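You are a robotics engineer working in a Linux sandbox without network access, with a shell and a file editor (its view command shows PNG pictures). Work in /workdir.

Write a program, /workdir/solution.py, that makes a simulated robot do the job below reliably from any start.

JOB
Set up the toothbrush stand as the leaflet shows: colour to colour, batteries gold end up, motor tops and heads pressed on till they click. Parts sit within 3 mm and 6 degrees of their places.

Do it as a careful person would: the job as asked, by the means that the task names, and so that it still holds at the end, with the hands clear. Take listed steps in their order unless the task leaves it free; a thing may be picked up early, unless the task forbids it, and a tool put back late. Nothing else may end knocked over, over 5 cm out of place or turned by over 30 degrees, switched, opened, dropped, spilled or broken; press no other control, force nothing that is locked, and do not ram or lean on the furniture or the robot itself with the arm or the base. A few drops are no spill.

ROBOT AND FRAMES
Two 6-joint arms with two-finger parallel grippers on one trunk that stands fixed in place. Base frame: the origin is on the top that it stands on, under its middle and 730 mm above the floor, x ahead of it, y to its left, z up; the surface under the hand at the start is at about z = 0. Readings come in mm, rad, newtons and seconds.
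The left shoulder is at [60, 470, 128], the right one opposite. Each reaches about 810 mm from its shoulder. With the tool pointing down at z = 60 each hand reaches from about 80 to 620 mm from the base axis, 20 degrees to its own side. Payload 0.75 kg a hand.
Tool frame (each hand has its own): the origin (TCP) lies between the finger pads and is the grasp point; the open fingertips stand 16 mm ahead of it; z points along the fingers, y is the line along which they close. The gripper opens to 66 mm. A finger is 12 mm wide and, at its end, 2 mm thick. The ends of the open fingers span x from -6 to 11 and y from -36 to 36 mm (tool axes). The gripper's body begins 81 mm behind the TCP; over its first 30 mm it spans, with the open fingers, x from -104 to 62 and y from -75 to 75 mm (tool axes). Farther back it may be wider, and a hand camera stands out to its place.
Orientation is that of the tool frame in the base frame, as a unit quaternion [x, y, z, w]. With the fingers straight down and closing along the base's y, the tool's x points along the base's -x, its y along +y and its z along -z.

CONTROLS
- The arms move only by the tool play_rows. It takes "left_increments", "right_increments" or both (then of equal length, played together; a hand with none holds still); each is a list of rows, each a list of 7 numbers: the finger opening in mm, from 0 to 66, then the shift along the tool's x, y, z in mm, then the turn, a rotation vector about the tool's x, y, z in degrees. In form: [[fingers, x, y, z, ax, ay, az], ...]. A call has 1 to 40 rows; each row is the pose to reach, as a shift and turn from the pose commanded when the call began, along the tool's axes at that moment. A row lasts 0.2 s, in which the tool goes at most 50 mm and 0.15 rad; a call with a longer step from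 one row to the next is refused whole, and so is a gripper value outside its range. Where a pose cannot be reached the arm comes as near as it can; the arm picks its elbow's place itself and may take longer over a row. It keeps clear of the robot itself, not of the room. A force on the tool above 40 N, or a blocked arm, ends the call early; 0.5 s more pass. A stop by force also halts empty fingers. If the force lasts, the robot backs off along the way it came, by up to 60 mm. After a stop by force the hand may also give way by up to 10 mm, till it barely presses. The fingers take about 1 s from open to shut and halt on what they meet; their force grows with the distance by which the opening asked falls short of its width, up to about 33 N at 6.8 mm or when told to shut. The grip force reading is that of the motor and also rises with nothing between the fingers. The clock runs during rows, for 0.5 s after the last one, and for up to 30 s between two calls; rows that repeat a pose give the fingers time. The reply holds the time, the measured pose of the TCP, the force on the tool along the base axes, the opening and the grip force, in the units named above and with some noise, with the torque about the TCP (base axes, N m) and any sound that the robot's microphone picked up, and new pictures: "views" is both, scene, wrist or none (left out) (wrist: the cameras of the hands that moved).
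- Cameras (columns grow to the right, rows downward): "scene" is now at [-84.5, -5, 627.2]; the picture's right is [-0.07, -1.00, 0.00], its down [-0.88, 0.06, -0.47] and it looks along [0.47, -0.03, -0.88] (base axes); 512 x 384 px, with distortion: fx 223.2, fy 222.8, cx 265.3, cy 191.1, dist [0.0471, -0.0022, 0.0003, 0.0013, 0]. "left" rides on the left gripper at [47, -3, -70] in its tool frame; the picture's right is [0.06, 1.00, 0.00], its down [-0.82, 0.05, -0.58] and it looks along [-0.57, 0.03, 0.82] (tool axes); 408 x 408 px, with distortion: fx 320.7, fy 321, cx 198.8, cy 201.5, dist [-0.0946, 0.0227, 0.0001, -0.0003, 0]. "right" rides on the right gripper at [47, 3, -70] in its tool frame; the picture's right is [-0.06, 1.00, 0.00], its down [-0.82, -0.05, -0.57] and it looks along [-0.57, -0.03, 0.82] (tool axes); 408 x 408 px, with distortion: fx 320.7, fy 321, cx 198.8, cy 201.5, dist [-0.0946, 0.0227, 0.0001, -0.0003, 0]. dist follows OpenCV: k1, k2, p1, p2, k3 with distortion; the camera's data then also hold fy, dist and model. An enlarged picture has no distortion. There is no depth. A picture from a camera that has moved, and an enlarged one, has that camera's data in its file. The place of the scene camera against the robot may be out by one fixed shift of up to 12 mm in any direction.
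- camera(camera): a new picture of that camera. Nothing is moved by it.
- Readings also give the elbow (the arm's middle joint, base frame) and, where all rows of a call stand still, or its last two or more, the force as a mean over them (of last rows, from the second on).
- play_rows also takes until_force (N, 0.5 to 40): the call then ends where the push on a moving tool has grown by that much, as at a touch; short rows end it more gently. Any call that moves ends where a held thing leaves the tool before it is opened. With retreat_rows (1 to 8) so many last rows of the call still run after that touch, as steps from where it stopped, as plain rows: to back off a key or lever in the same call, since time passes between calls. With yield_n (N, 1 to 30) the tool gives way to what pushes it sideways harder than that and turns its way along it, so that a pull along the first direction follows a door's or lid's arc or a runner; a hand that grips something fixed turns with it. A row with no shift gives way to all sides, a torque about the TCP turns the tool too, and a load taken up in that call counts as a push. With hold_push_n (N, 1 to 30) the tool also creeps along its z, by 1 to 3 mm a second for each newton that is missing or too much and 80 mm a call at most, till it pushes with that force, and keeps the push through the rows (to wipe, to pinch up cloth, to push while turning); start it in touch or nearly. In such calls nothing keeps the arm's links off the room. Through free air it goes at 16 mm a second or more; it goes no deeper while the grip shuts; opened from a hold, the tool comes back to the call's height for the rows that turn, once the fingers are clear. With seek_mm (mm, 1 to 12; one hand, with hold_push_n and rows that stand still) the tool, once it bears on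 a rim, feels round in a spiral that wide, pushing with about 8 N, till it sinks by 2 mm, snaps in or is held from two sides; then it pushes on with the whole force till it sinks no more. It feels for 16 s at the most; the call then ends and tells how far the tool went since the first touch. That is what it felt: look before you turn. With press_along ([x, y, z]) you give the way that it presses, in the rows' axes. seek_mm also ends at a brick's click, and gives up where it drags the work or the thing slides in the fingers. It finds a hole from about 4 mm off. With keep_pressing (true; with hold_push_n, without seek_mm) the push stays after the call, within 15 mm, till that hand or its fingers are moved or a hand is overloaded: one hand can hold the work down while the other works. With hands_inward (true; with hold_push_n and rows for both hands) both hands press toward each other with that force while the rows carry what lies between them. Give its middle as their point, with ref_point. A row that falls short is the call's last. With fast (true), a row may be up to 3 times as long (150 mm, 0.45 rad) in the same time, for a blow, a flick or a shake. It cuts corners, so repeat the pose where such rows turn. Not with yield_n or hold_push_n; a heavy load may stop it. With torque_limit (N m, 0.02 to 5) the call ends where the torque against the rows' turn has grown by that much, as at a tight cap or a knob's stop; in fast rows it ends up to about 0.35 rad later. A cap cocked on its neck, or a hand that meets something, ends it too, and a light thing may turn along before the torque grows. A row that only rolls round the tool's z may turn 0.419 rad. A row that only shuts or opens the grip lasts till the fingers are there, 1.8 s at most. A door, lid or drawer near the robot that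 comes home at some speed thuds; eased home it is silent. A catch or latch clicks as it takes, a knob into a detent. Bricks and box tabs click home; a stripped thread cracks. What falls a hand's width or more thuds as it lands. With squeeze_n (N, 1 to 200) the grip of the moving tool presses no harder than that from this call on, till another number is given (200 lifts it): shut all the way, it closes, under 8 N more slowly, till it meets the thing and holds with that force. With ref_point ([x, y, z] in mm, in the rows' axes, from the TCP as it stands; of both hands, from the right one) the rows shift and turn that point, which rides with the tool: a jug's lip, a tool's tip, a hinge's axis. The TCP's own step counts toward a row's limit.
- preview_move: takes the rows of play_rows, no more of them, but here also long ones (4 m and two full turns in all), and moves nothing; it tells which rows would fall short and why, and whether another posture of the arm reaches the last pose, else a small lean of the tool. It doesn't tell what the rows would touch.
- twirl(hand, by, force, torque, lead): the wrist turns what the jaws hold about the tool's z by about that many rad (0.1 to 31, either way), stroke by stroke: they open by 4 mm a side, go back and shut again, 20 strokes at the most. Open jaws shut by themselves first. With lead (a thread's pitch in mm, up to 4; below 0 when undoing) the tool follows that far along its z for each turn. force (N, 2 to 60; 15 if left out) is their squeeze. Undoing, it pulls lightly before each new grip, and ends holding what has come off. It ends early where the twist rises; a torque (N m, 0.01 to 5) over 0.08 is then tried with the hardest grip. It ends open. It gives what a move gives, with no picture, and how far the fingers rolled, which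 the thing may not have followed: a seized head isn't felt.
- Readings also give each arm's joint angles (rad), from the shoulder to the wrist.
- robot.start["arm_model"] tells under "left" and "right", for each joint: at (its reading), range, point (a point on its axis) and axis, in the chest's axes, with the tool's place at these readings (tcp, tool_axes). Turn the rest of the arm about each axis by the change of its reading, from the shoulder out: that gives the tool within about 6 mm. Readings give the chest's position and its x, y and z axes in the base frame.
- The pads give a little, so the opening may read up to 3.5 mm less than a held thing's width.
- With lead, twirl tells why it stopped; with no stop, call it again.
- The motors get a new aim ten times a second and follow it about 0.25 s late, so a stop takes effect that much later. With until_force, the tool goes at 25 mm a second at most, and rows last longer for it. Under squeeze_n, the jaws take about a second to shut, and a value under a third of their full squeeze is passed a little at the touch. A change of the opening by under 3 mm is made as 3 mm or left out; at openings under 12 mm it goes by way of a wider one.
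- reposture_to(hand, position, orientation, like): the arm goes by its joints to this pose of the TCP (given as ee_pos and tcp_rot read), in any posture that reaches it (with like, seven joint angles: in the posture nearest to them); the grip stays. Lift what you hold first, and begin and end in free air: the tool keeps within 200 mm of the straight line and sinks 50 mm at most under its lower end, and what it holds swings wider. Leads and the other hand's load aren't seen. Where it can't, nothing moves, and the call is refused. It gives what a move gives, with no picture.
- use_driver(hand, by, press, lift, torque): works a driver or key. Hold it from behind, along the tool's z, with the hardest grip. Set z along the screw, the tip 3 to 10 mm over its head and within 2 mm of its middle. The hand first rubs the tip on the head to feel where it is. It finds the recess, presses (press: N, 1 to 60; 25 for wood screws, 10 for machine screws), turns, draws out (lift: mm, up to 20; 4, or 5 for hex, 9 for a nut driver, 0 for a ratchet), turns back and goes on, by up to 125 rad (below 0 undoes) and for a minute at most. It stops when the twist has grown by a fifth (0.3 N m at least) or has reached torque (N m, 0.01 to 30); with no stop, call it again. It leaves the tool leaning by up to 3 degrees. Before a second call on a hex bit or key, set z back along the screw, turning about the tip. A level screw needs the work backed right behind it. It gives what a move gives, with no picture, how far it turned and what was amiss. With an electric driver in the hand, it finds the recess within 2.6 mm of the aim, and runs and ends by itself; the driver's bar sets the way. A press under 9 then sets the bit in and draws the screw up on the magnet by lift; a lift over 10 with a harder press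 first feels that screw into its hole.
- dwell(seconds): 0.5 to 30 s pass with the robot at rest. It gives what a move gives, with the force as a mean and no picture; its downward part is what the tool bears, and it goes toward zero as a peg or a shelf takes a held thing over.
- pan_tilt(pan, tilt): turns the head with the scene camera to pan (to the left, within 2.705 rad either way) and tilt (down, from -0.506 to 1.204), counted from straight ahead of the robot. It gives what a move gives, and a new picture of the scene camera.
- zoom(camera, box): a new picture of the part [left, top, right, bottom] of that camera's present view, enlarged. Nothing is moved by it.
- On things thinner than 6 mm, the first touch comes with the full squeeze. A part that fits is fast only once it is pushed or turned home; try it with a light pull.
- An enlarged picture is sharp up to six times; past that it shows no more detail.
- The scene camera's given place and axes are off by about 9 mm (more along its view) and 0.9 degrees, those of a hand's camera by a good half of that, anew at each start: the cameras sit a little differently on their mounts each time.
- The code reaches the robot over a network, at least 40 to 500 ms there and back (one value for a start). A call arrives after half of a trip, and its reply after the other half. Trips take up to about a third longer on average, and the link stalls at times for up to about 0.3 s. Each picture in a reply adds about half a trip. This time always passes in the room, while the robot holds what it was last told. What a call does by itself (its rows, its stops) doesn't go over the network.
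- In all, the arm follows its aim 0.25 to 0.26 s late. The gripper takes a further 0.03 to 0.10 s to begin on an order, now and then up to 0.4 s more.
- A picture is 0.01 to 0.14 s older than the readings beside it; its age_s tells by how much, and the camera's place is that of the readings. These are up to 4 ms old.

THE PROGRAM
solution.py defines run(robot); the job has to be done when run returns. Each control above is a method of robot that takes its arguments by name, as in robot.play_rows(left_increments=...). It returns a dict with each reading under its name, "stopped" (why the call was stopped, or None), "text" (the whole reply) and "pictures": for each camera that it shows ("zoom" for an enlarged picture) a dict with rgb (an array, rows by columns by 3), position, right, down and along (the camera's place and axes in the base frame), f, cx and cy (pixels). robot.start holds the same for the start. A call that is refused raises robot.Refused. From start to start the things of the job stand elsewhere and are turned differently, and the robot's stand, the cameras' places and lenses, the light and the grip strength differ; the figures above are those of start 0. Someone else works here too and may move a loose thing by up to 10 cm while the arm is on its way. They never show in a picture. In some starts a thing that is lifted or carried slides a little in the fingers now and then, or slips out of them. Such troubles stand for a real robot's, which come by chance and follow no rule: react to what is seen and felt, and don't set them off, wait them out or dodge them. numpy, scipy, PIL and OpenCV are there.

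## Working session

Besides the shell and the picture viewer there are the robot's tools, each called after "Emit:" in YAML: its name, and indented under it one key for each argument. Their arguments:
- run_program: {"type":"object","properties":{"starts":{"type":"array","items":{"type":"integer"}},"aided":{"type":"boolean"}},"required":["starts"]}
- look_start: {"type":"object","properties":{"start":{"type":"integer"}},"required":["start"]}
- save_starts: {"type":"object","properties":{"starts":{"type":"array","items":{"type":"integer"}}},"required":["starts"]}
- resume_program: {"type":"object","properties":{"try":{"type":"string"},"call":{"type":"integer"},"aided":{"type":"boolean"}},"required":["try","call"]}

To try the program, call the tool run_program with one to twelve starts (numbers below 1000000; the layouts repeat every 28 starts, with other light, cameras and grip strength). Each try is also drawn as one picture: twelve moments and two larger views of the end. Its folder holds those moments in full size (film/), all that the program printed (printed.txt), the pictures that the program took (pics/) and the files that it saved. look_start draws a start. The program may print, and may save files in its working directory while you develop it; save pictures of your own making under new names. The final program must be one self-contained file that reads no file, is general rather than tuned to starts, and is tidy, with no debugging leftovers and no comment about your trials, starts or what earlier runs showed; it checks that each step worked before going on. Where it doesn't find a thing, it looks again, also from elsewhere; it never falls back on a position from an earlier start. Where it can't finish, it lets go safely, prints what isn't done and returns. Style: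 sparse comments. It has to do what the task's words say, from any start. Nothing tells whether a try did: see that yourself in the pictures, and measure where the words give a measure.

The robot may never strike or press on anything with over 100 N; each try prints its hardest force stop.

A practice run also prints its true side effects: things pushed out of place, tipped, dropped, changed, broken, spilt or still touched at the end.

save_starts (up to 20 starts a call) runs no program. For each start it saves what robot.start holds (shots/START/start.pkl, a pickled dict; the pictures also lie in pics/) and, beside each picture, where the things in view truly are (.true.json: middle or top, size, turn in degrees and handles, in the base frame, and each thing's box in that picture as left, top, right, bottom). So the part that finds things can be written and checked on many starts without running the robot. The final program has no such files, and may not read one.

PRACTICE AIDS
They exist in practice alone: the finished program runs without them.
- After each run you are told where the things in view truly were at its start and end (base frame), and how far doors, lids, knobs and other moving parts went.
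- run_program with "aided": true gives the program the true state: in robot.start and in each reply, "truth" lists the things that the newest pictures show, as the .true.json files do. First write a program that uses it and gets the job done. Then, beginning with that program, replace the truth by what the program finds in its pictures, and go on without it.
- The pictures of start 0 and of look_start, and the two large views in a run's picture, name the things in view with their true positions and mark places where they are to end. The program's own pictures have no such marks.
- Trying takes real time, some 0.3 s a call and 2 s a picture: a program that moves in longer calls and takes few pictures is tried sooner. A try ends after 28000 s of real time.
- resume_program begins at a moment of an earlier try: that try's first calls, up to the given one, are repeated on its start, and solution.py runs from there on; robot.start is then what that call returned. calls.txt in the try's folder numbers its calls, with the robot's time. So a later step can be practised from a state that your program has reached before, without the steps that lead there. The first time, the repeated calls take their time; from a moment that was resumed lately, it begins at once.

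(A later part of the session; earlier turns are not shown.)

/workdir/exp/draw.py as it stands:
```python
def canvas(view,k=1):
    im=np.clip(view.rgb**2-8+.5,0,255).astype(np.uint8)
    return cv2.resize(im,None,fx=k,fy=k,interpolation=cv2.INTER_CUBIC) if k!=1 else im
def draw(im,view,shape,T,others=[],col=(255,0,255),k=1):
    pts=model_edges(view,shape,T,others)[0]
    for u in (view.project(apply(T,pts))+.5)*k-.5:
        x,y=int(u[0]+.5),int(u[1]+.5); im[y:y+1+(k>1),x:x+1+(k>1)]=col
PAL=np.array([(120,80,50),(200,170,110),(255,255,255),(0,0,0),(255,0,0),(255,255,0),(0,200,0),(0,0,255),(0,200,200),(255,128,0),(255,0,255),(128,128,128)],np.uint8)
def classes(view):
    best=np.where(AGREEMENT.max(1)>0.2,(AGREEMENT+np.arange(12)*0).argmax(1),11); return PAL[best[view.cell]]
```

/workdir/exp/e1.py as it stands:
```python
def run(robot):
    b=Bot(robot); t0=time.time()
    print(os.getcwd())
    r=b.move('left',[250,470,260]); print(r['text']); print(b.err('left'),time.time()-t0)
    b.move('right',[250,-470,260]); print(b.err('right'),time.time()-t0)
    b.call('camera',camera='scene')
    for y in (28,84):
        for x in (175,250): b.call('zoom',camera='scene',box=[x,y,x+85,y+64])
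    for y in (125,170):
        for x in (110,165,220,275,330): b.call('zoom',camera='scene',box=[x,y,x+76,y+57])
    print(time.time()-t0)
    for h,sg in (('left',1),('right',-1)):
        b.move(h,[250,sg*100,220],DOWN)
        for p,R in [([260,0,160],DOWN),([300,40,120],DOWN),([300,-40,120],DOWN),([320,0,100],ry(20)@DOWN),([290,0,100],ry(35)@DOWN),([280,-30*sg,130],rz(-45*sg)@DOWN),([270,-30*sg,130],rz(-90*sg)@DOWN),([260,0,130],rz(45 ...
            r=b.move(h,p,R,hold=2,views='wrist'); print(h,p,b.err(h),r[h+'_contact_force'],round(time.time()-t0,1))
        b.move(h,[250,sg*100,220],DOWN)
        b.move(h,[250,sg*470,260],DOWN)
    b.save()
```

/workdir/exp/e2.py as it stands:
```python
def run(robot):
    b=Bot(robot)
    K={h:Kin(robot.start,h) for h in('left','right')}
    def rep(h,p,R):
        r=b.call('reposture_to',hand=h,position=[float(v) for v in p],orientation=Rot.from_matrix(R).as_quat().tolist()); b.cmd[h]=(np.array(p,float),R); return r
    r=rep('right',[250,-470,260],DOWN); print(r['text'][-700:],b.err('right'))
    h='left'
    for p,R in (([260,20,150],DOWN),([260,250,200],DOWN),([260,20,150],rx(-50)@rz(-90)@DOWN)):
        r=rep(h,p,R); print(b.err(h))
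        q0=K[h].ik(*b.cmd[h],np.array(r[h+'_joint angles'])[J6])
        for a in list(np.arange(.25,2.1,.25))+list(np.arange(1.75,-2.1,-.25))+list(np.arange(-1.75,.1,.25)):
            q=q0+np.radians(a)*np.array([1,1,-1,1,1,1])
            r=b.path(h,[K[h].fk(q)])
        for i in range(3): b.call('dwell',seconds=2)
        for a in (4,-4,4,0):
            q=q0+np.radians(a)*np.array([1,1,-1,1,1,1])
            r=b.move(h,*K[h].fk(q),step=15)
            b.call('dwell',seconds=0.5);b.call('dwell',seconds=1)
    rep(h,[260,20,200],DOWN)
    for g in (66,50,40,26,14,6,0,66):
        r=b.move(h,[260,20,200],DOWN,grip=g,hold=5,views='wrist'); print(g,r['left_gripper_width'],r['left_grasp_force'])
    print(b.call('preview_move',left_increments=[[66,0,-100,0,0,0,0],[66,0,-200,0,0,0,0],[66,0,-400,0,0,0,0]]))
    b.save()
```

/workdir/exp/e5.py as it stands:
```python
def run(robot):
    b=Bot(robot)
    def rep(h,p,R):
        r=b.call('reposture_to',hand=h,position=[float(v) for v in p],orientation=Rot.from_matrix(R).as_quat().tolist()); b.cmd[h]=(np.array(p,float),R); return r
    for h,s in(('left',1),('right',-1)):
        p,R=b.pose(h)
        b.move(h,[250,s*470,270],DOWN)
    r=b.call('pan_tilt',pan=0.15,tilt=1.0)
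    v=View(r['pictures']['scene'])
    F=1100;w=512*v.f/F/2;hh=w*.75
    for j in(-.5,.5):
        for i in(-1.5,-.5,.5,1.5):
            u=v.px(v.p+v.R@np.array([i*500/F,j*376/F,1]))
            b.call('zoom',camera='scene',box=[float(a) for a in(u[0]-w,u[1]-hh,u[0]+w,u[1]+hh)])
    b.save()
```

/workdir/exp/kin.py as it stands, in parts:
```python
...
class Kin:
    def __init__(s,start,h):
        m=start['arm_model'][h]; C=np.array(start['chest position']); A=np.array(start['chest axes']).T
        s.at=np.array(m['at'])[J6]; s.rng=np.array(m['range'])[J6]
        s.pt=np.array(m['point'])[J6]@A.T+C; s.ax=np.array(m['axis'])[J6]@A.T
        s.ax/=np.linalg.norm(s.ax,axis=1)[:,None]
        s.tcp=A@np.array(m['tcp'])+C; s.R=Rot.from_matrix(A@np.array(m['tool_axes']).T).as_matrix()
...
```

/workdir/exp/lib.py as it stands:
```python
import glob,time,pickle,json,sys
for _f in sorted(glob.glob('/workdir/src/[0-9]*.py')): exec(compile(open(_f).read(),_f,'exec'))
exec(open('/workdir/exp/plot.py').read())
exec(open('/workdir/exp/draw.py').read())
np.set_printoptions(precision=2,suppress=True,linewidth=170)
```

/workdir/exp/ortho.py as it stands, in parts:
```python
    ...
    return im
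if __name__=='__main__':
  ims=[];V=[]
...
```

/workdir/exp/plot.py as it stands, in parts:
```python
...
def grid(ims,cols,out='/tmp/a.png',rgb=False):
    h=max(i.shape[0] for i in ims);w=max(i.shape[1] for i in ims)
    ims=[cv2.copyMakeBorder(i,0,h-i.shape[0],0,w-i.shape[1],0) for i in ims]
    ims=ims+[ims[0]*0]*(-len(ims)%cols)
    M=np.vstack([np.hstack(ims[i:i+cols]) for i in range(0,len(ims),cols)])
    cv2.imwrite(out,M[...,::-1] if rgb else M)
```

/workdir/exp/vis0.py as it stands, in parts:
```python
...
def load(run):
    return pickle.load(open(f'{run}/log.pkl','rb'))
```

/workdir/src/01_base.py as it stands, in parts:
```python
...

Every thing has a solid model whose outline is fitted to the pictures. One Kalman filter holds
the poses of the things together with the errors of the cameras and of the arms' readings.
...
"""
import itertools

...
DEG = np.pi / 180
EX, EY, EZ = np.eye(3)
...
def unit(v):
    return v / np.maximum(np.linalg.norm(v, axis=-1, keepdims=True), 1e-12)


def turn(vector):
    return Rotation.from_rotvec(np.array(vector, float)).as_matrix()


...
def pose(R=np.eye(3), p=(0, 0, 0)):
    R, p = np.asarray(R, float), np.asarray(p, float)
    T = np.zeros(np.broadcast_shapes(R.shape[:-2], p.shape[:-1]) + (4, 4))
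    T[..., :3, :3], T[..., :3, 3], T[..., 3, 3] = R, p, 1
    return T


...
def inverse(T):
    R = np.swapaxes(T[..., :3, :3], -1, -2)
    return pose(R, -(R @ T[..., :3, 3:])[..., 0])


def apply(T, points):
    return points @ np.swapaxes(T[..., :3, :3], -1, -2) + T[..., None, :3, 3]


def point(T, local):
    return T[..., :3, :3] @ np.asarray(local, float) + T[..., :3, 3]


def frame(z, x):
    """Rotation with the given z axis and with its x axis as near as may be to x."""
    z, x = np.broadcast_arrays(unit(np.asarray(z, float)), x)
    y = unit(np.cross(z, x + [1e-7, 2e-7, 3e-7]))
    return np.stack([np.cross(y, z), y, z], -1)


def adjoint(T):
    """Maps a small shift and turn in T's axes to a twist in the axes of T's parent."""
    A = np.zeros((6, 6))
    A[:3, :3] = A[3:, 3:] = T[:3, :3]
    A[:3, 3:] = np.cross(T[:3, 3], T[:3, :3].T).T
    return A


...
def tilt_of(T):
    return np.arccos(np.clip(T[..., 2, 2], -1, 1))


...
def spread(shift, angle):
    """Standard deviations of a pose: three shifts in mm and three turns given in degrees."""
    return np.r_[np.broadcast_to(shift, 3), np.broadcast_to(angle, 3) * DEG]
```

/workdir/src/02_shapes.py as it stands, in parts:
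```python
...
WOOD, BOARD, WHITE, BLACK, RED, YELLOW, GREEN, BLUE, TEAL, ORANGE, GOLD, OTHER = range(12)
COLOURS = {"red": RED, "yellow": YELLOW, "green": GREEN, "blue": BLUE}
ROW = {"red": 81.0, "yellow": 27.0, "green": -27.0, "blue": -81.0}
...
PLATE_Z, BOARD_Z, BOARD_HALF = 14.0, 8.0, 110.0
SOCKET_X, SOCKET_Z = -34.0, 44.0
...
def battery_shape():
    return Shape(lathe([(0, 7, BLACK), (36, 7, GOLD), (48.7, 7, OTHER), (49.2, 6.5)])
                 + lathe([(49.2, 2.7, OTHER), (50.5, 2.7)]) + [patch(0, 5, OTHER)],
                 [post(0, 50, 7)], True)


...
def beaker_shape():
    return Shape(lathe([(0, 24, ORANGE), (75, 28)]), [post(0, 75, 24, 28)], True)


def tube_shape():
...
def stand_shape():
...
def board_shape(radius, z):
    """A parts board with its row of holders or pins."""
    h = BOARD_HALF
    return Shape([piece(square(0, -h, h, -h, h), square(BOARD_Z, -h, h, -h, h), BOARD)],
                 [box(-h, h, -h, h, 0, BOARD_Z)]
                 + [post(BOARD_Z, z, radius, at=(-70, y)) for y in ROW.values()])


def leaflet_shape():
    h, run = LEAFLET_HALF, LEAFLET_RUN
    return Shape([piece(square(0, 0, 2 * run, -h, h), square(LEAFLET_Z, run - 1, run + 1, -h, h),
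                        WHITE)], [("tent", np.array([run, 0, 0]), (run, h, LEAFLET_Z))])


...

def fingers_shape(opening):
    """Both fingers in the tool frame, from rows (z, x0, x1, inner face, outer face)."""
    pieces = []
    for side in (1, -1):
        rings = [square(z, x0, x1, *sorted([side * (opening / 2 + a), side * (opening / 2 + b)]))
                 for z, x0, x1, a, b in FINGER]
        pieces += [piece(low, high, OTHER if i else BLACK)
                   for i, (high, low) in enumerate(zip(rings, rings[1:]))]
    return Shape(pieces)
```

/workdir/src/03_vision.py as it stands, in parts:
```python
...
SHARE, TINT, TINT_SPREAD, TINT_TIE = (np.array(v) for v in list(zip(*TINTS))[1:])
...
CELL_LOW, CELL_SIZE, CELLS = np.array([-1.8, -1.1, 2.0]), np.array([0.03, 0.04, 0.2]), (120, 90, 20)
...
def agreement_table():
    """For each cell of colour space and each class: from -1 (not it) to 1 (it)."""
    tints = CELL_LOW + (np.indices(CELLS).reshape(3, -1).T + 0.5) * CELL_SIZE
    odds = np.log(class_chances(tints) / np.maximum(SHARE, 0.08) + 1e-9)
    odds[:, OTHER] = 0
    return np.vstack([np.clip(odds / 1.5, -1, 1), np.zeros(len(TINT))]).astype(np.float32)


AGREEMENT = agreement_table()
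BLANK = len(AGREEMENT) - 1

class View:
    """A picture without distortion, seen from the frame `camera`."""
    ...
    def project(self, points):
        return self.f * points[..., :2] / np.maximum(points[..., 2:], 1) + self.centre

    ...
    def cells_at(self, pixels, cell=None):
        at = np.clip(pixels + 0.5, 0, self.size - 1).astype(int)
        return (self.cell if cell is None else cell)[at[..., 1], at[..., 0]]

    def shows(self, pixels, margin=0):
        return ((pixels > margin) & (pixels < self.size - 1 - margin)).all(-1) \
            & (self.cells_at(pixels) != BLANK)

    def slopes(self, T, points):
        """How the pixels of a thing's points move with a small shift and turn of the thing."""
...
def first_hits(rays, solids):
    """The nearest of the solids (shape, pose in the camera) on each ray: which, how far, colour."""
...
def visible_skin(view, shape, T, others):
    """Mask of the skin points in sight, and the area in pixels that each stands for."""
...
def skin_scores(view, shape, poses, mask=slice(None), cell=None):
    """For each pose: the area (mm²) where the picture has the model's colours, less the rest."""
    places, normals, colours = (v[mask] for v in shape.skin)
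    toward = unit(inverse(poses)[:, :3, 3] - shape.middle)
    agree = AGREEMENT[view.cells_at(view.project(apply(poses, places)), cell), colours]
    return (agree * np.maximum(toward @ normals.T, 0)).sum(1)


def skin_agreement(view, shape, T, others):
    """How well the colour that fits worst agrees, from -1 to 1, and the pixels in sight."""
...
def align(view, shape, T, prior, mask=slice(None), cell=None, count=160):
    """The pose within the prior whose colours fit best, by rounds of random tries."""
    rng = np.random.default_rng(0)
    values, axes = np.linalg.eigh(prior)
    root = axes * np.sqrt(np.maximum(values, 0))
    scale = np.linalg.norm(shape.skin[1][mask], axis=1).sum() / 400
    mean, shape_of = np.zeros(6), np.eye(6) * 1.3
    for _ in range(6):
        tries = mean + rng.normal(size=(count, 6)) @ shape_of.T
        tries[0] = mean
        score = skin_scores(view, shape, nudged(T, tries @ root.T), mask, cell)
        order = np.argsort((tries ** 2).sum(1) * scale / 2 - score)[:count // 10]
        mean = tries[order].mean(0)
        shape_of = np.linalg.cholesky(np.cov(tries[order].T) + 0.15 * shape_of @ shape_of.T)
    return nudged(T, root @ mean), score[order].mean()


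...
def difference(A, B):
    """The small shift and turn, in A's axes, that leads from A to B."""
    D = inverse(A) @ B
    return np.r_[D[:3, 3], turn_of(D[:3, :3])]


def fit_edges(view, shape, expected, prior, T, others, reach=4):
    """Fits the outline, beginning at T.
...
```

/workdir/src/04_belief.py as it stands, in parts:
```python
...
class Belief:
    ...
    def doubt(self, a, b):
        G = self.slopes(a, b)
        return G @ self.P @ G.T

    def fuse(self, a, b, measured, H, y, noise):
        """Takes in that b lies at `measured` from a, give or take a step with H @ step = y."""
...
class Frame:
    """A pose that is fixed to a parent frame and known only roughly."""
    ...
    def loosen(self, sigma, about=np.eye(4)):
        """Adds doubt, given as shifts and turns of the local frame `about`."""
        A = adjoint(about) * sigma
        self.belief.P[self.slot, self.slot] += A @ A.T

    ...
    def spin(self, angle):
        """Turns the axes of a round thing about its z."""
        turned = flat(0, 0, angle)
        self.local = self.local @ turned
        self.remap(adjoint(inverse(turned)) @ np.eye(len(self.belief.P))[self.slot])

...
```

```bash
cd /workdir && cat > src/05_arm.py <<'E'
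# Kinematics. Joints: waist, shoulder, elbow, forearm roll, wrist pitch, tool roll.

UPPER, FORE, HAND, CRANK = 305.9, 300.0, 199.7, 0.1974
LOW = np.array([-175, -104, 2, -175, -105, -175]) * DEG
HIGH = np.array([175, 70, 178, 175, 126, 175]) * DEG
TOOL = np.array([-EZ, EY, EX]).T
DOWN = np.diag([-1.0, 1.0, -1.0])


def about(axis, angle):
    angle = np.asarray(angle, float)
    return turn(angle.reshape(-1, 1) * axis).reshape(angle.shape + (3, 3))


def links(q):
    """The frames at the six joints and at the TCP, from the shoulder."""
    q = np.moveaxis(q, -1, 0)
    waist = about(EZ, q[0])
    upper = waist @ about(EY, q[1] + CRANK)
    fore = waist @ about(EY, q[1] + q[2] - np.pi / 2)
    roll = fore @ about(EX, q[3])
    pitch = roll @ about(EY, q[4])
    tool = pitch @ about(EX, q[5]) @ TOOL
    elbow = upper[..., 2] * UPPER
    wrist = elbow + fore[..., 0] * FORE
    return [pose(waist), pose(upper), pose(fore, elbow), pose(roll, wrist), pose(pitch, wrist),
            pose(tool, wrist), pose(tool, wrist + tool[..., 2] * HAND)]


def twists(q):
    """The motion that each joint gives, as columns."""
    frames = links(q)
    axes = np.array([T[:3, k] for T, k in zip(frames, (2, 1, 1, 0, 1, 2))])
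    return np.vstack([np.cross([T[:3, 3] for T in frames[:6]], axes).T, axes.T])


def joints(T):
    """Joint angles for tool poses given from the shoulder; a straight elbow if too far."""
    x, y, z = np.moveaxis(T[..., :3, 3] - T[..., :3, 2] * HAND, -1, 0)
    far = np.sqrt(x * x + y * y + z * z)
    bend = np.arccos(np.clip((far ** 2 - UPPER ** 2 - FORE ** 2) / (2 * UPPER * FORE), -1, 1))
    lean = np.arctan2(np.hypot(x, y), z) - np.arctan2(FORE * np.sin(bend), UPPER + FORE * np.cos(bend))
    waist = np.arctan2(y, x)
    fore = about(EZ, waist) @ about(EY, lean + bend - np.pi / 2)
    W = np.swapaxes(fore, -1, -2) @ T[..., :3, :3] @ TOOL.T
    return np.stack([waist, lean - CRANK, bend + CRANK, np.arctan2(W[..., 1, 0], -W[..., 2, 0]),
                     np.arccos(np.clip(W[..., 0, 0], -1, 1)),
                     np.arctan2(W[..., 0, 1], W[..., 0, 2])], -1)


def seen_from(picture):
    axes = np.array([picture["right"], picture["down"], picture["along"]], float).T
    return pose(Rotation.from_matrix(axes).as_matrix(), picture["position"])


class Arm(Frame):
    """The tool's true frame: the readings plus fixed joint errors and ones that drift."""

    FIXED = np.array([2.0, 2.0, 2.0, 2.0, 2.0, 2.0]) * DEG
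    DRIFT = np.array([0.3, 0.6, 0.6, 0.4, 0.4, 0.3]) * DEG

    def __init__(self, belief, start, side):
        self.side = side
        self.sign = 1 if side == "left" else -1
        shoulder = np.array(start["arm_model"][side]["point"][1]) @ np.array(start["chest axes"])
        self.mount = pose(p=shoulder + start["chest position"])
        self.belief, self.parent = belief, Frame(belief, None, self.mount, spread(2, 0.3))
        self.errors = np.zeros(12)
        self.slot = belief.add(self, np.r_[self.FIXED, self.DRIFT])
        self.q = None
        self.read(start)
        picture = start["pictures"][side]
        self.lens = picture["f"], np.array([picture["cx"], picture["cy"]])
        self.eye = inverse(self.reading) @ seen_from(picture)
        self.camera = Frame(belief, self, self.eye, spread(4, 0.5))
        self.held = None

    def read(self, reply):
        def get(name):
            return np.array(reply[f"{self.side}_{name}"], float)

        self.force, self.opening = get("contact_force"), float(get("gripper_width"))
        self.set_reading(pose(Rotation.from_quat(get("tcp_rot")).as_matrix(), get("ee_pos")))

    def set_reading(self, T):
        self.reading = T
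        q = joints(inverse(self.mount) @ T)
        if self.q is not None:
            way = np.linalg.norm((q - self.q) * [1, 1, 1, 0.7, 0.7, 0.3])
            keep = np.exp(-way / 3 - 0.01 * np.tanh(np.abs(q - self.q) / (0.3 * DEG)))
            P, drift = self.belief.P, slice(self.slot.start + 6, self.slot.stop)
            P[drift] *= keep[:, None]
            P[:, drift] *= keep
            P[drift, drift] += np.diag((1 - keep ** 2) * self.DRIFT ** 2)
            self.errors[6:] *= keep
        self.q = q
        self.correct(np.zeros(12))

    def offset(self):
        return self.errors[:6] + self.errors[6:]

    def correct(self, step):
        self.errors += step
        self.local = links(self.q + self.offset())[-1]

    def jacobian(self):
        J = self.parent.jacobian()
        J[:, self.slot] += np.tile(adjoint(self.parent.pose()) @ twists(self.q + self.offset()), 2)
        return J

    def solve(self, T):
        """The readings at which the tool truly has these poses."""
        return joints(inverse(self.parent.pose()) @ T) - self.offset()

    def tool_at(self, q):
        return self.parent.pose() @ links(q + self.offset())[-1]
E
cat > src/06_scene.py <<'E'
# The things on the table: finding them in a picture and following them.

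def block_distance(block, points):
    kind, middle, size = block
    x, y, z = np.moveaxis(points - middle, -1, 0)
    if kind == "post":
        r0, r1, height = size
        gaps = [np.hypot(x, y) - r0 - (r1 - r0) * np.clip(z / height + 0.5, 0, 1),
                np.abs(z) - height / 2]
    elif kind == "box":
        gaps = [np.abs(x) - size[0], np.abs(y) - size[1], np.abs(z) - size[2]]
    else:
        run, half, height = size
        gaps = [((np.abs(x) - run) * height + z * run) / np.hypot(height, run), np.abs(y) - half,
                z - height]
    gaps = np.array(gaps)
    return np.sqrt((np.maximum(gaps, 0) ** 2).sum(0)) + np.minimum(gaps.max(0), 0)


class Thing(Frame):
    """`key` is the colour by which it is sought, `spot` a place on it with that colour.

    The state is "lost", "loose", "held" or "set"; `girth` rows are (z, radius) along its axis.
    """

    def __init__(self, belief, kind, shape, key, spot, girth=(), colour=None):
        super().__init__(belief)
        self.kind, self.shape, self.key, self.spot = kind, shape, key, np.array(spot, float)
        self.girth = np.array(girth, float).reshape(-1, 2)
        self.colour = colour
        self.name = f"{colour} {kind}" if colour else kind
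        self.state = "lost"
        self.faced = kind != "handle"

    def distance(self, points):
        local = apply(inverse(self.pose()), points)
        return np.min([block_distance(block, local) for block in self.shape.blocks], 0)

    def beads(self):
        """Spheres along the axis that fill the thing: middles and radii."""
        z, radius = self.girth.T
        at = np.linspace(z[0] + radius[0], z[-1] - radius[-1], 8)
        return at[:, None] * EZ, np.interp(at, z, radius)

    def rests(self):
        """Ways in which it may rest: rotations, and the heights of its spot over the ground."""
        if not len(self.girth):
            return about(EZ, np.arange(-15, 16, 6) * DEG), np.full(6, self.spot[2])
        headings = about(EZ, np.arange(24) * 15 * DEG)
        rolls = about(EZ, np.arange(1 if self.shape.is_round else 4) * 90 * DEG)
        leans = about(EY, np.array([30, 60, 90, 110]) * DEG)
        upright = headings[:1 if self.shape.is_round else 24]
        R = np.vstack([upright, (headings[:, None, None] @ leans[:, None] @ rolls).reshape(-1, 3, 3),
                       upright @ turn(EY * np.pi)])
        return R, -((self.shape.corners - self.spot) @ R[:, 2].T).min(0)


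class Scene:
    def __init__(self, start):
        self.belief = belief = Belief()
        self.table = Frame(belief)
        self.head = Frame(belief, None, seen_from(start["pictures"]["scene"]), spread(8, 0.8))
        self.arms = [Arm(belief, start, side) for side in ("left", "right")]
        self.stand = Thing(belief, "stand", stand_shape(), YELLOW, (SOCKET_X, ROW["yellow"], 36))
        self.boards = [Thing(belief, "board", board_shape(*size), BOARD, (0, 0, BOARD_Z))
                       for size in ((13, 20), (2.5, 22))]
        self.leaflet = Thing(belief, "leaflet", leaflet_shape(), WHITE, (12, 0, 36))
        self.fixtures = [self.stand, self.leaflet] + self.boards
        self.parts = [
            Thing(belief, "beaker", beaker_shape(), ORANGE, EZ * 40, [(0, 24), (75, 28)]),
            Thing(belief, "tube", tube_shape(), TEAL, EZ * 60, [(0, 14), (45, 13), (110, 2)])]
        for kind, shape, z, girth in (("handle", handle_shape, 51, [(0, 13), (78, 13)]),
                                      ("top", top_shape, 15, [(0, 13), (33, 13), (47, 5), (59, 2)]),
                                      ("head", head_shape, 8, [(0, 6.5), (45, 4), (66, 6.5)])):
            self.parts += [Thing(belief, kind, shape(colour), colour, EZ * z, girth, name)
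                           for name, colour in COLOURS.items()]
        cell = battery_shape()
        self.parts += [Thing(belief, "battery", cell, GOLD, EZ * 42, [(0, 7), (50, 7)])
                       for _ in COLOURS]

    def known(self, but=()):
        return [t for t in self.fixtures + self.parts if t.state != "lost" and t not in but]

    def ground(self, points, margin=0):
        """The height of the flat top under each point."""
        z = np.zeros(points.shape[:-1])
        for thing in self.boards + [self.stand]:
            if thing.state != "lost":
                _, _, size = thing.shape.blocks[0]
                local = apply(inverse(thing.pose()), points)
                z[(np.abs(local[..., :2]) < size[:2] + margin).all(-1)] = 2 * size[2]
        return z

    def solids(self, view, but):
        """All else that may stand in the view, with its pose in the camera."""
        to_camera = inverse(view.camera.pose())
        solids = [(t.shape, to_camera @ t.pose()) for t in self.known([but])]
        return solids + [(fingers_shape(round(arm.opening, 1)), to_camera @ arm.pose())
                         for arm in self.arms if view.camera in (arm.camera, self.head)]

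    def take_in(self, view, node, shape, fit):
        T, (H, y), _ = fit
        far = np.linalg.norm(point(T, shape.middle))
        slack = adjoint(pose(p=shape.middle)) * spread(0.1 + far * 0.0005, 0.1 + 5 / shape.radius)
        self.belief.fuse(view.camera, node, T, H, y, np.eye(len(y)) + H @ slack @ slack.T @ H.T)

    def measure(self, view, thing, T, prior, others):
        """A fit of the thing near T that the picture bears out, or None."""
        shape, start = thing.shape, T
        mask, _ = visible_skin(view, shape, T, others)
        J = view.slopes(T, shape.skin[0][mask][::10]).reshape(-1, 6)
        blur = np.sqrt(2 * np.mean((J @ prior * J).sum(1))) if len(J) else 0
        if blur > 3:
            start, _ = align(view, shape, T, prior, mask)
        fit = fit_edges(view, shape, T, prior, start, others, int(np.clip(2 * blur, 3, 6)))
        if fit and fit[2] > 0.5 and skin_agreement(view, shape, fit[0], others)[0] > 0.1:
            return fit
        return None

    def track(self, view, thing):
        """True if seen, False if it should be seen and is not there, None if the view can't tell."""
        T = inverse(view.camera.pose()) @ thing.pose()
        shape, others = thing.shape, self.solids(view, thing)
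        mask, area = visible_skin(view, shape, T, others)
        share = area[mask].sum() / max(area[area > 0].sum(), 1)
        if area[mask].sum() < 150 or share < 0.15:
            return None
        prior = self.belief.doubt(view.camera, thing)
        fit = self.measure(view, thing, T, prior, others)
        if thing in self.parts and (fit is None or surprise(fit, T, prior) > 25):
            slip, about_middle = spread(4, 6), pose(p=shape.middle)
            slip[5] *= not shape.is_round
            A = adjoint(about_middle) * slip
            fit = self.measure(view, thing, T, prior + A @ A.T, others) if share > 0.35 else None
            if fit and fit[2] < 0.65:
                fit = None
            if fit and surprise(fit, T, prior) > 15:
                thing.loosen(slip, about_middle)
        if fit:
            self.take_in(view, thing, shape, fit)
            self.read_button(view, thing, others)
            return True
        mask &= shape.skin[2] == thing.key
        agree = AGREEMENT[view.cells_at(view.project(apply(T, shape.skin[0][mask])))]
        bare = agree[:, [WOOD, BOARD, WHITE]].max(1) > 0.3
        return False if share > 0.4 and mask.sum() > 10 and bare.mean() > 0.6 else None

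    def observe(self, view, things=None):
        """Follows the things in the view, the surest first. Returns the outcome for each."""
        eye = view.camera.pose()[:3, 3]

        def rank(thing):
            far = np.linalg.norm(point(thing.pose(), thing.shape.middle) - eye)
            return thing is not self.stand, thing.kind == "battery", far / thing.shape.radius

        things = [t for t in self.known([self.leaflet] + self.boards) if things is None or t in things]
        return {thing: self.track(view, thing) for thing in sorted(things, key=rank)}

    def read_button(self, view, handle, others):
        """Turns a handle's frame so that its front is the white button, if that is in sight."""
        if handle.kind != "handle":
            return
        T = inverse(view.camera.pose()) @ handle.pose()
        angles = np.arange(120) * 3 * DEG
        out = np.c_[np.cos(angles), np.sin(angles), np.zeros(120)]
        seen = apply(T, out * 13.5 + EZ * 55)
        facing = -(out @ T[:3, :3].T * unit(seen)).sum(1)
        pixels = view.project(seen)
        clear = (facing > 0.2) & view.shows(pixels)
        clear &= first_hits(unit(seen), others)[1] > np.linalg.norm(seen, axis=1)
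        agree = AGREEMENT[view.cells_at(pixels)]
        white = (agree[:, WHITE] - agree[:, handle.key]) * clear
        score = sum(np.roll(white, k) * (1 if abs(k) <= 6 else -0.7) for k in range(-10, 11)) / 13
        best = score.argmax()
        merit = facing[best] * view.f / seen[best, 2]
        whole = np.roll(clear, 8 - best)[:17].all()
        if score[best] > 0.9 and whole and merit > 0.7 * handle.faced:
            handle.spin(angles[best] - np.pi)
            handle.faced = merit

    def unexplained(self, view):
        """The view's cells, changed so that what known things account for counts for no other."""
        cell = view.cell.copy()
        for thing in self.known():
            T = inverse(view.camera.pose()) @ thing.pose()
            for low, high, colours in zip(thing.shape.low, thing.shape.high, thing.shape.colour):
                seen = apply(T, np.vstack([low, high]))
                if seen[:, 2].min() < 10 or thing in self.boards:
                    continue
                hull = cv2.convexHull(np.int32(view.project(seen).clip(-9999, 9999).round()))
                mask = cv2.fillConvexPoly(np.zeros(cell.shape, np.uint8), hull, 1)
                at = np.nonzero(mask)
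                own = view.cell[at]
                hidden = AGREEMENT[own, colours[0]] > -0.5
                flat_white = thing in self.fixtures and colours[0] in (WHITE, OTHER)
                cell[at] = np.where(hidden, own + BLANK + 1 if flat_white else BLANK, cell[at])
        return cell

    def guesses(self, view, thing, cell):
        """Likely poses in the base frame, from pixels of the thing's key colour."""
        camera = view.camera.pose()
        scale = view.f / max(camera[2, 3] * 1.2, 60)
        step = max(2, int(scale * (0.5 * thing.girth[0, 1] if len(thing.girth) else 14)))
        keyed = cv2.blur(AGREEMENT[:, thing.key][cell], (step, step))[::step, ::step]
        rays = view.rays(np.argwhere(keyed > 0.25)[:, ::-1] * step) @ camera[:3, :3].T
        rays = rays[rays[:, 2] < -0.15]
        R, height = thing.rests()
        rays = rays[np.random.default_rng(0).permutation(len(rays))[:40000 // len(R), None]]
        z = np.broadcast_to(height, (len(rays), len(R)))
        for _ in range(2):
            spots = camera[:3, 3] + rays * ((z - camera[2, 3]) / rays[..., 2])[..., None]
            poses = pose(R, spots - R @ thing.spot)
            if len(thing.girth):
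                z = height + self.ground(point(poses, thing.shape.middle))
        poses = poses.reshape(-1, 4, 4)
        poses = poses[self.is_possible(thing, poses, 8)]
        if not len(poses):
            return []
        scores = skin_scores(view, thing.shape, inverse(camera) @ poses, slice(None, None, 8), cell)
        poses, picks = poses[np.argsort(-scores)[:1500]], []
        while len(poses) and len(picks) < 6:
            picks.append(poses[0])
            apart = np.linalg.norm(point(poses, thing.spot) - point(poses[0], thing.spot), axis=1)
            poses = poses[(apart > thing.shape.radius * 0.4) | (poses[:, :3, 2] @ poses[0, :3, 2] < 0.9)]
        return picks

    def is_possible(self, thing, poses, slack):
        """Whether the poses are on the table and keep out of the other things."""
        x, y = point(poses, thing.spot)[:, :2].T
        possible = (x > -50) & (x < 680) & (np.abs(y) < 750)
        if thing in self.boards and self.stand.state != "lost":
            side = 1 if thing is self.boards[0] else -1
            possible &= (y - self.stand.pose()[1, 3]) * side > BOARD_HALF
        if len(thing.girth):
            beads, radii = thing.beads()
            beads, radii = apply(poses, beads[::3]), radii[::3]
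            for other in self.fixtures[:2] if len(poses) > 1 else self.known([thing]):
                if other.state != "lost":
                    possible &= (other.distance(beads) > radii - slack).all(1)
        return possible

    def resting_doubt(self, thing, T):
        """What resting on the table tells of a pose: deviations about a frame at its middle."""
        middle = point(T, thing.shape.middle)
        along = frame(EZ, T[:3, 2] if tilt_of(T) > 0.1 else EX)
        about_middle = inverse(T) @ pose(along, middle)
        if thing in self.fixtures:
            return spread([15, 15, 0.3], [0.1, 0.1, 6]), about_middle
        if tilt_of(T) > 0.1:
            return spread([7, 7, 5], [1 if thing.shape.is_round else 30, 12, 12]), about_middle
        at_edge = self.ground(middle[None], 20) != self.ground(middle[None], -20)
        yaw = 0 if thing.shape.is_round else 15
        return spread([7, 7, 0.5 + 4 * at_edge[0]], [1, 1, yaw]), about_middle

    def search(self, view, thing):
        """Looks for a lost thing in the view. True if found."""
        cell, others = self.unexplained(view), self.solids(view, thing)
        camera, shape, found = view.camera.pose(), thing.shape, []
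        for guess in self.guesses(view, thing, cell):
            thing.put(None, guess, np.zeros(6))
            thing.loosen(*self.resting_doubt(thing, guess))
            prior, T = self.belief.doubt(view.camera, thing), inverse(camera) @ guess
            start, score = align(view, shape, T, prior, slice(None, None, 2), cell, 100)
            found.append((score * (1 if tilt_of(guess) > 0.1 else 1.1), guess, prior, start))
        best = None
        for _, guess, prior, start in sorted(found, key=lambda f: -f[0])[:3]:
            fit = fit_edges(view, shape, inverse(camera) @ guess, prior, start, others, 5)
            if fit is None:
                continue
            agreement, area = skin_agreement(view, shape, fit[0], others)
            score = skin_scores(view, shape, fit[0][None], cell=cell)[0]
            merit = score * fit[2] * (1 if tilt_of(guess) > 0.1 else 1.15)
            if (fit[2] > 0.5 and agreement > 0.2 and score > max(60, 0.3 * area)
                    and self.is_possible(thing, (camera @ fit[0])[None], 7)[0]
                    and (best is None or merit > best[0])):
                best = merit, guess, fit
        if best:
            thing.put(None, best[1], np.zeros(6))
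            thing.loosen(*self.resting_doubt(thing, best[1]))
            thing.state, thing.faced = "loose", thing.kind != "handle"
            self.take_in(view, thing, shape, best[2])
            self.read_button(view, thing, others)
        return best is not None


def surprise(fit, expected, prior):
    """The squared distance of a fit from the expected pose, in standard deviations."""
    T, (H, y), _ = fit
    miss = y - H @ difference(T, expected)
    return miss @ np.linalg.solve(H @ (prior + np.diag(spread(0.3, 0.5) ** 2)) @ H.T + np.eye(6), miss)
E
python3 - <<'E'
s=open('/workdir/src/03_vision.py').read()
s=s.replace('''    """For each cell of colour space and each class: from -1 (not it) to 1 (it)."""''','''    """For each cell of colour space and each class: from -1 (not it) to 1 (it).

    A blank row follows, and then the cells again for pixels that can only speak against a class.
    """''')
s=s.replace('''    return np.vstack([np.clip(odds / 1.5, -1, 1), np.zeros(len(TINT))]).astype(np.float32)''','''    table = np.vstack([np.clip(odds / 1.5, -1, 1), np.zeros(len(TINT))])
    return np.vstack([table, np.minimum(table, 0)]).astype(np.float32)''')
s=s.replace("BLANK = len(AGREEMENT) - 1","BLANK = np.prod(CELLS)")
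s=s.replace('''    """For each pose: the area (mm²) where the picture has the model's colours, less the rest."""
    places, normals, colours = (v[mask] for v in shape.skin)
    toward = unit(inverse(poses)[:, :3, 3] - shape.middle)
    agree = AGREEMENT[view.cells_at(view.project(apply(poses, places)), cell), colours]
    return (agree * np.maximum(toward @ normals.T, 0)).sum(1)''','''    """For each pose: the pixels that have the model's colours, less those that have others."""
    places, normals, colours = (v[mask] for v in shape.skin)
    seen = apply(poses, places)
    facing = inverse(poses)[:, :3, 3] @ normals.T - (places * normals).sum(1)
    area = np.maximum(facing, 0) * view.f ** 2 / np.maximum(seen[..., 2], 15) ** 3
    return (AGREEMENT[view.cells_at(view.project(seen), cell), colours] * area).sum(1)''')
s=s.replace('''    scale = np.linalg.norm(shape.skin[1][mask], axis=1).sum() / 400
''','')
s=s.replace("order = np.argsort((tries ** 2).sum(1) * scale / 2 - score)","order = np.argsort((tries ** 2).sum(1) * np.abs(score).max() / 300 - score)")
s=s.replace("* np.abs(score).max() / 300 - score)[:count // 10]","* np.abs(score).max() / 300 - score)[:count // 8]")
open('/workdir/src/03_vision.py','w').write(s)
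s=open('/workdir/src/02_shapes.py').read()
s=s.replace("def fingers_shape","@functools.lru_cache(8)\ndef fingers_shape")
open('/workdir/src/02_shapes.py','w').write(s)
s=open('/workdir/src/01_base.py').read()
s=s.replace("import itertools","import functools\nimport itertools")
open('/workdir/src/01_base.py','w').write(s)
E
cat > exp/t_find.py <<'E'
exec(open('/workdir/exp/lib.py').read())
def mosaic(run):
    L=pickle.load(open(run+'/log.pkl','rb'))
    ims=[r['pictures']['zoom'] for n,k,r in L if n=='zoom']
    M=np.zeros((752,2000,3),np.uint8)
    for p in ims:
        s=1100/p['f']
        cv2.warpAffine(p['rgb'],np.array([[s,0,1000-s*p['cx']],[0,s,376-s*p['cy']]]),(2000,752),M,cv2.INTER_LINEAR,cv2.BORDER_TRANSPARENT)
    sc=Scene(L[0][2]); sc.head.local=seen_from(ims[0])
    for a in sc.arms: a.read([r for n,k,r in L if n=='pan_tilt'][0])
    return sc,View(sc.head,M,1100,(1000,376))
if __name__=='__main__':
  ims=[]
  for s in sys.argv[1:]:
    sc,v=mosaic('runs/009_start'+s); t=time.time()
    miss=[th.name for th in sc.fixtures+sc.parts if not sc.search(v,th)]
    print(s,'time %.1f'%(time.time()-t),'missing',miss)
    print(' '.join('%s:%d,%d,%d/%d'%(th.name.replace(' ','')[:9],*point(th.pose(),th.shape.middle),tilt_of(th.pose())/DEG) for th in sc.known()))
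    im=canvas(v)
    for th in sc.known(): draw(im,v,th.shape,inverse(v.camera.pose())@th.pose(),sc.solids(v,th))
    ims.append(im[60:720,300:1900])
  grid(ims,1,rgb=True)
E
python3 exp/t_find.py 0 1
```

```text
0 time 9.0 missing ['red head', 'yellow head', 'battery']
stand:265,-20,23/0 leaflet:547,-21,132/0 board:277,240,3/0 board:266,-286,3/0 beaker:347,210,45/2 tube:284,-272,62/1 redhandle:250,306,46/0 yellowhan:323,290,46/0 greenhand:212,191,54/179 bluehandl:284,205,46/1 redtop:399,-290,8/113 yellowtop:326,-145,4/89 greentop:389,-166,20/86 bluetop:398,-378,2/88 greenhead:195,-254,39/2 bluehead:197,-200,41/2 battery:316,329,33/0 battery:266,259,33/0 battery:241,123,23/0
1 time 8.1 missing ['tube', 'red head', 'yellow head', 'battery', 'battery', 'battery', 'battery']
stand:309,69,22/0 leaflet:580,67,132/0 board:325,330,3/0 board:316,-190,3/0 beaker:466,232,42/42 redhandle:378,356,46/0 yellowhan:364,435,27/93 greenhand:278,237,42/0 bluehandl:286,411,46/0 redtop:386,-276,22/86 yellowtop:354,-71,16/77 greentop:295,-158,19/87 bluetop:368,-131,30/62 greenhead:248,-161,39/0 bluehead:245,-108,39/2
```

View /tmp/a.png

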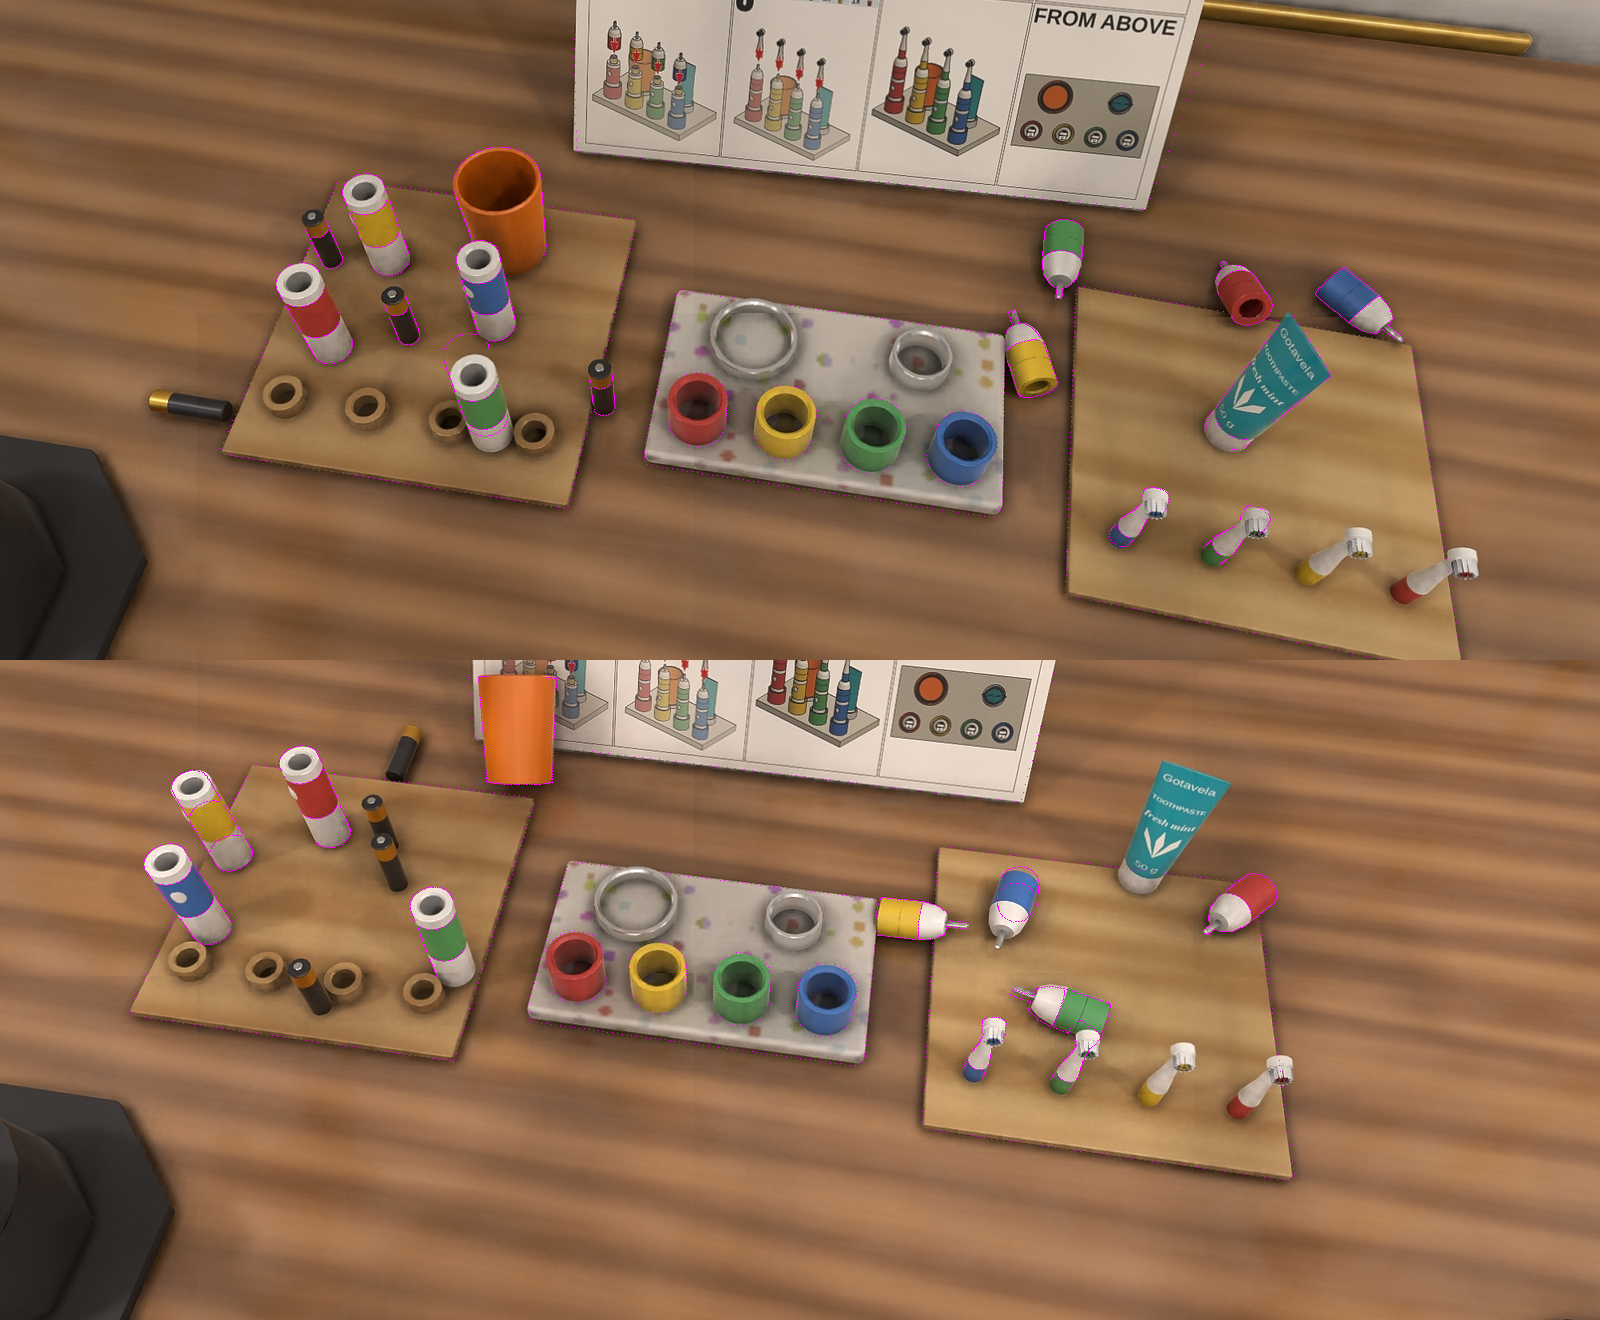

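```bash
cd /workdir && python3 - <<'E'
s=open('src/06_scene.py').read()
a=s.index('    def rests(self)');b=s.index('class Scene')
s=s[:a]+'''    def rests(self, rng, count):
        """Random rotations in which it may rest."""
        if not len(self.girth):
            return about(EZ, rng.uniform(-18, 18, count) * DEG)
        lean = rng.choice([0, 90, 55, 180], count, p=[0.3, 0.35, 0.3, 0.05]).astype(float)
        lean[lean == 55] = rng.uniform(15, 120, (lean == 55).sum())
        heading, roll = rng.uniform(0, 2 * np.pi, (2, count))
        return about(EZ, heading) @ about(EY, lean * DEG) @ about(EZ, roll)


'''+s[b:]
a=s.index('    def guesses(self');b=s.index('    def is_possible')
s=s[:a]+'''    def guesses(self, view, thing, cell):
        """Likely poses in the base frame, bred from pixels of the thing's key colour."""
        rng, camera = np.random.default_rng(0), view.camera.pose()
        eye, is_part = camera[:3, 3], thing in self.parts
        step = max(2, int(view.f / max(eye[2] * 1.2, 60) * (0.4 * thing.girth[0, 1] if is_part else 12)))
        keyed = cv2.blur(AGREEMENT[:, thing.key][cell], (step, step))[::step, ::step]
        rays = view.rays(np.argwhere(keyed > 0.25)[:, ::-1] * step) @ camera[:3, :3].T
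        rays = rays[rays[:, 2] < -0.15]

        def settle(rays, R):
            height = -(R[:, 2] @ (thing.shape.corners[::4] - thing.spot).T).min(1)
            z = height
            for _ in range(1 + is_part):
                poses = pose(R, eye + rays * ((z - eye[2]) / rays[:, 2])[:, None] - R @ thing.spot)
                z = height + self.ground(point(poses, thing.shape.middle))
            return poses

        if is_part and self.leaflet.state != "lost":
            rays = rays[self.leaflet.distance(eye + rays * (thing.spot[2] + 15 - eye[2]) / rays[:, 2:]) > 0]
        if not len(rays):
            return []
        count = int(np.clip(60 * len(rays), 2000, 16000))
        rays, R = rays[rng.integers(len(rays), size=count)], thing.rests(rng, count)
        for width in (0.6, 0.35, 0.2, 0):
            poses = settle(rays, R)
            scores = skin_scores(view, thing.shape, inverse(camera) @ poses, slice(None, None, 6), cell)
            scores[~self.is_possible(thing, poses, 8)] = -np.inf
            order, families = np.argsort(-scores)[:2500], []
            while len(order) and len(families) < 10 and scores[order[0]] > 0:
                apart = np.linalg.norm(point(poses[order] - poses[order[0]], thing.spot), axis=1)
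                alike = (apart < thing.shape.radius * 0.6) & (R[order, :, 2] @ R[order[0], :, 2] > 0.93) \\
                    & ((R[order, 2, 2] > 0.999) == (R[order[0], 2, 2] > 0.999))
                families.append(np.resize(order[alike][:3], 120))
                order = order[~alike]
            if not families or not width:
                return [poses[family[0]] for family in families]
            parents = np.concatenate(families)
            noise = rng.normal(size=(len(parents), 6)) * width
            noise[np.arange(len(parents)) % 120 < 3] = 0
            rays = unit(rays[parents] + noise[:, :3] * 2 * step / view.f)
            R = about(EZ, noise[:, 3] * (0.3 if is_part else 0.1)) @ R[parents] \\
                @ about(EZ, noise[:, 4] * is_part)

'''+s[b:]
s=s.replace('''        for guess in self.guesses(view, thing, cell):''','''        for guess in self.guesses(view, thing, cell)[:7]:''')
s=s.replace("key=lambda f: -f[0])[:3]:","key=lambda f: -f[0])[:4]:")
s=s.replace('''            if (fit[2] > 0.5 and agreement''','''            if DEBUG: print('   ',thing.name,point(camera@fit[0],shape.middle).round(),'tilt %d/%d found %.2f agree %.2f score %d area %d'%(tilt_of(guess)/DEG,tilt_of(camera@fit[0])/DEG,fit[2],agreement,score,area))
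            if (fit[2] > 0.5 and agreement''')
open('src/06_scene.py','w').write(s)
s=open('src/03_vision.py').read()
s=s.replace('''    table = np.vstack([np.clip(odds / 1.5, -1, 1), np.zeros(len(TINT))])
''','''    table = np.vstack([np.clip(odds / 1.5, -1, 1), np.zeros(len(TINT))])
    for colour, alike in ((GOLD, YELLOW), (YELLOW, GOLD), (ORANGE, GOLD)):
        table[:-1, colour] = np.maximum(table[:-1, colour], np.clip(odds[:, alike] / 1.5, -1, 0.4))
''')
open('src/03_vision.py','w').write(s)
s=open('exp/t_find.py').read()
s=s.replace("    miss=[th.name for th in sc.fixtures+sc.parts if not sc.search(v,th)]","""    miss=[]
    for th in sc.fixtures+sc.parts:
        if not sc.search(v,th):
            miss.append(th.name); DEBUG=1; sc.search(v,th); DEBUG=0""").replace("def mosaic","DEBUG=0\ndef mosaic")
open('exp/t_find.py','w').write(s)
E
python3 exp/t_find.py 0 1
```

```text
    yellow head [ 190. -304.   41.] tilt 0/1 found 0.93 agree 0.91 score 1789 area 1868
    yellow head [ 655. -552.   21.] tilt 55/80 found 0.32 agree 0.34 score 1039 area 1461
    yellow head [ 690. -520.   30.] tilt 58/50 found 0.17 agree 0.46 score 1229 area 1468
    yellow head [ 683. -549.   31.] tilt 29/45 found 0.20 agree 0.38 score 1256 area 1547
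    green head [ 193. -250.   41.] tilt 0/1 found 0.93 agree 0.90 score 1620 area 1673
    green head [ 196. -249.   40.] tilt 16/1 found 0.86 agree 0.90 score 1575 area 1648
    green head [ 195. -249.   43.] tilt 17/10 found 0.57 agree 0.61 score 1383 area 1618
    green head [ 197. -252.   25.] tilt 107/98 found 0.40 agree -0.24 score 983 area 2093
0 time 10.8 missing ['yellow head', 'green head']
stand:265,-15,23/0 leaflet:547,-19,132/0 board:279,244,3/0 board:263,-281,3/0 beaker:349,213,45/2 tube:281,-268,62/1 redhandle:253,311,46/0 yellowhan:326,294,46/0 greenhand:207,191,46/0 bluehandl:286,209,46/0 redtop:396,-286,9/114 yellowtop:325,-142,4/88 greentop:392,-165,14/86 bluetop:394,-375,1/88 redhead:188,-357,40/2 bluehead:196,-196,40/1 battery:196,385,9/89 battery:319,333,33/0 battery:269,264,33/0 battery:242,127,22/0
    blue head [ 264. -101.   41.] tilt 0/1 found 0.98 agree 0.68 score 1207 area 1232
    blue head [ 266. -100.   40.] tilt 18/2 found 0.86 agree 0.68 score 1121 area 1310
    blue head [ 265. -102.   38.] tilt 20/1 found 0.99 agree 0.75 score 1220 area 1177
    blue head [ 267. -102.   26.] tilt 106/103 found 0.53 agree -0.41 score 658 area 1675
1 time 10.6 missing ['blue head']
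stand:330,76,23/0 leaflet:600,70,132/0 board:349,337,3/0 board:333,-184,3/0 beaker:496,239,34/50 tube:440,-219,57/1 redhandle:403,362,46/0 yellowhan:374,426,46/0 greenhand:301,244,42/0 bluehandl:311,418,46/0 redtop:399,-268,27/86 yellowtop:373,-65,15/77 greentop:315,-152,18/89 bluetop:382,-121,21/86 redhead:259,-263,40/2 yellowhea:261,-209,39/2 greenhead:263,-155,38/2 battery:482,328,13/92 battery:364,301,33/0 battery:260,323,33/1 battery:397,317,33/0
```

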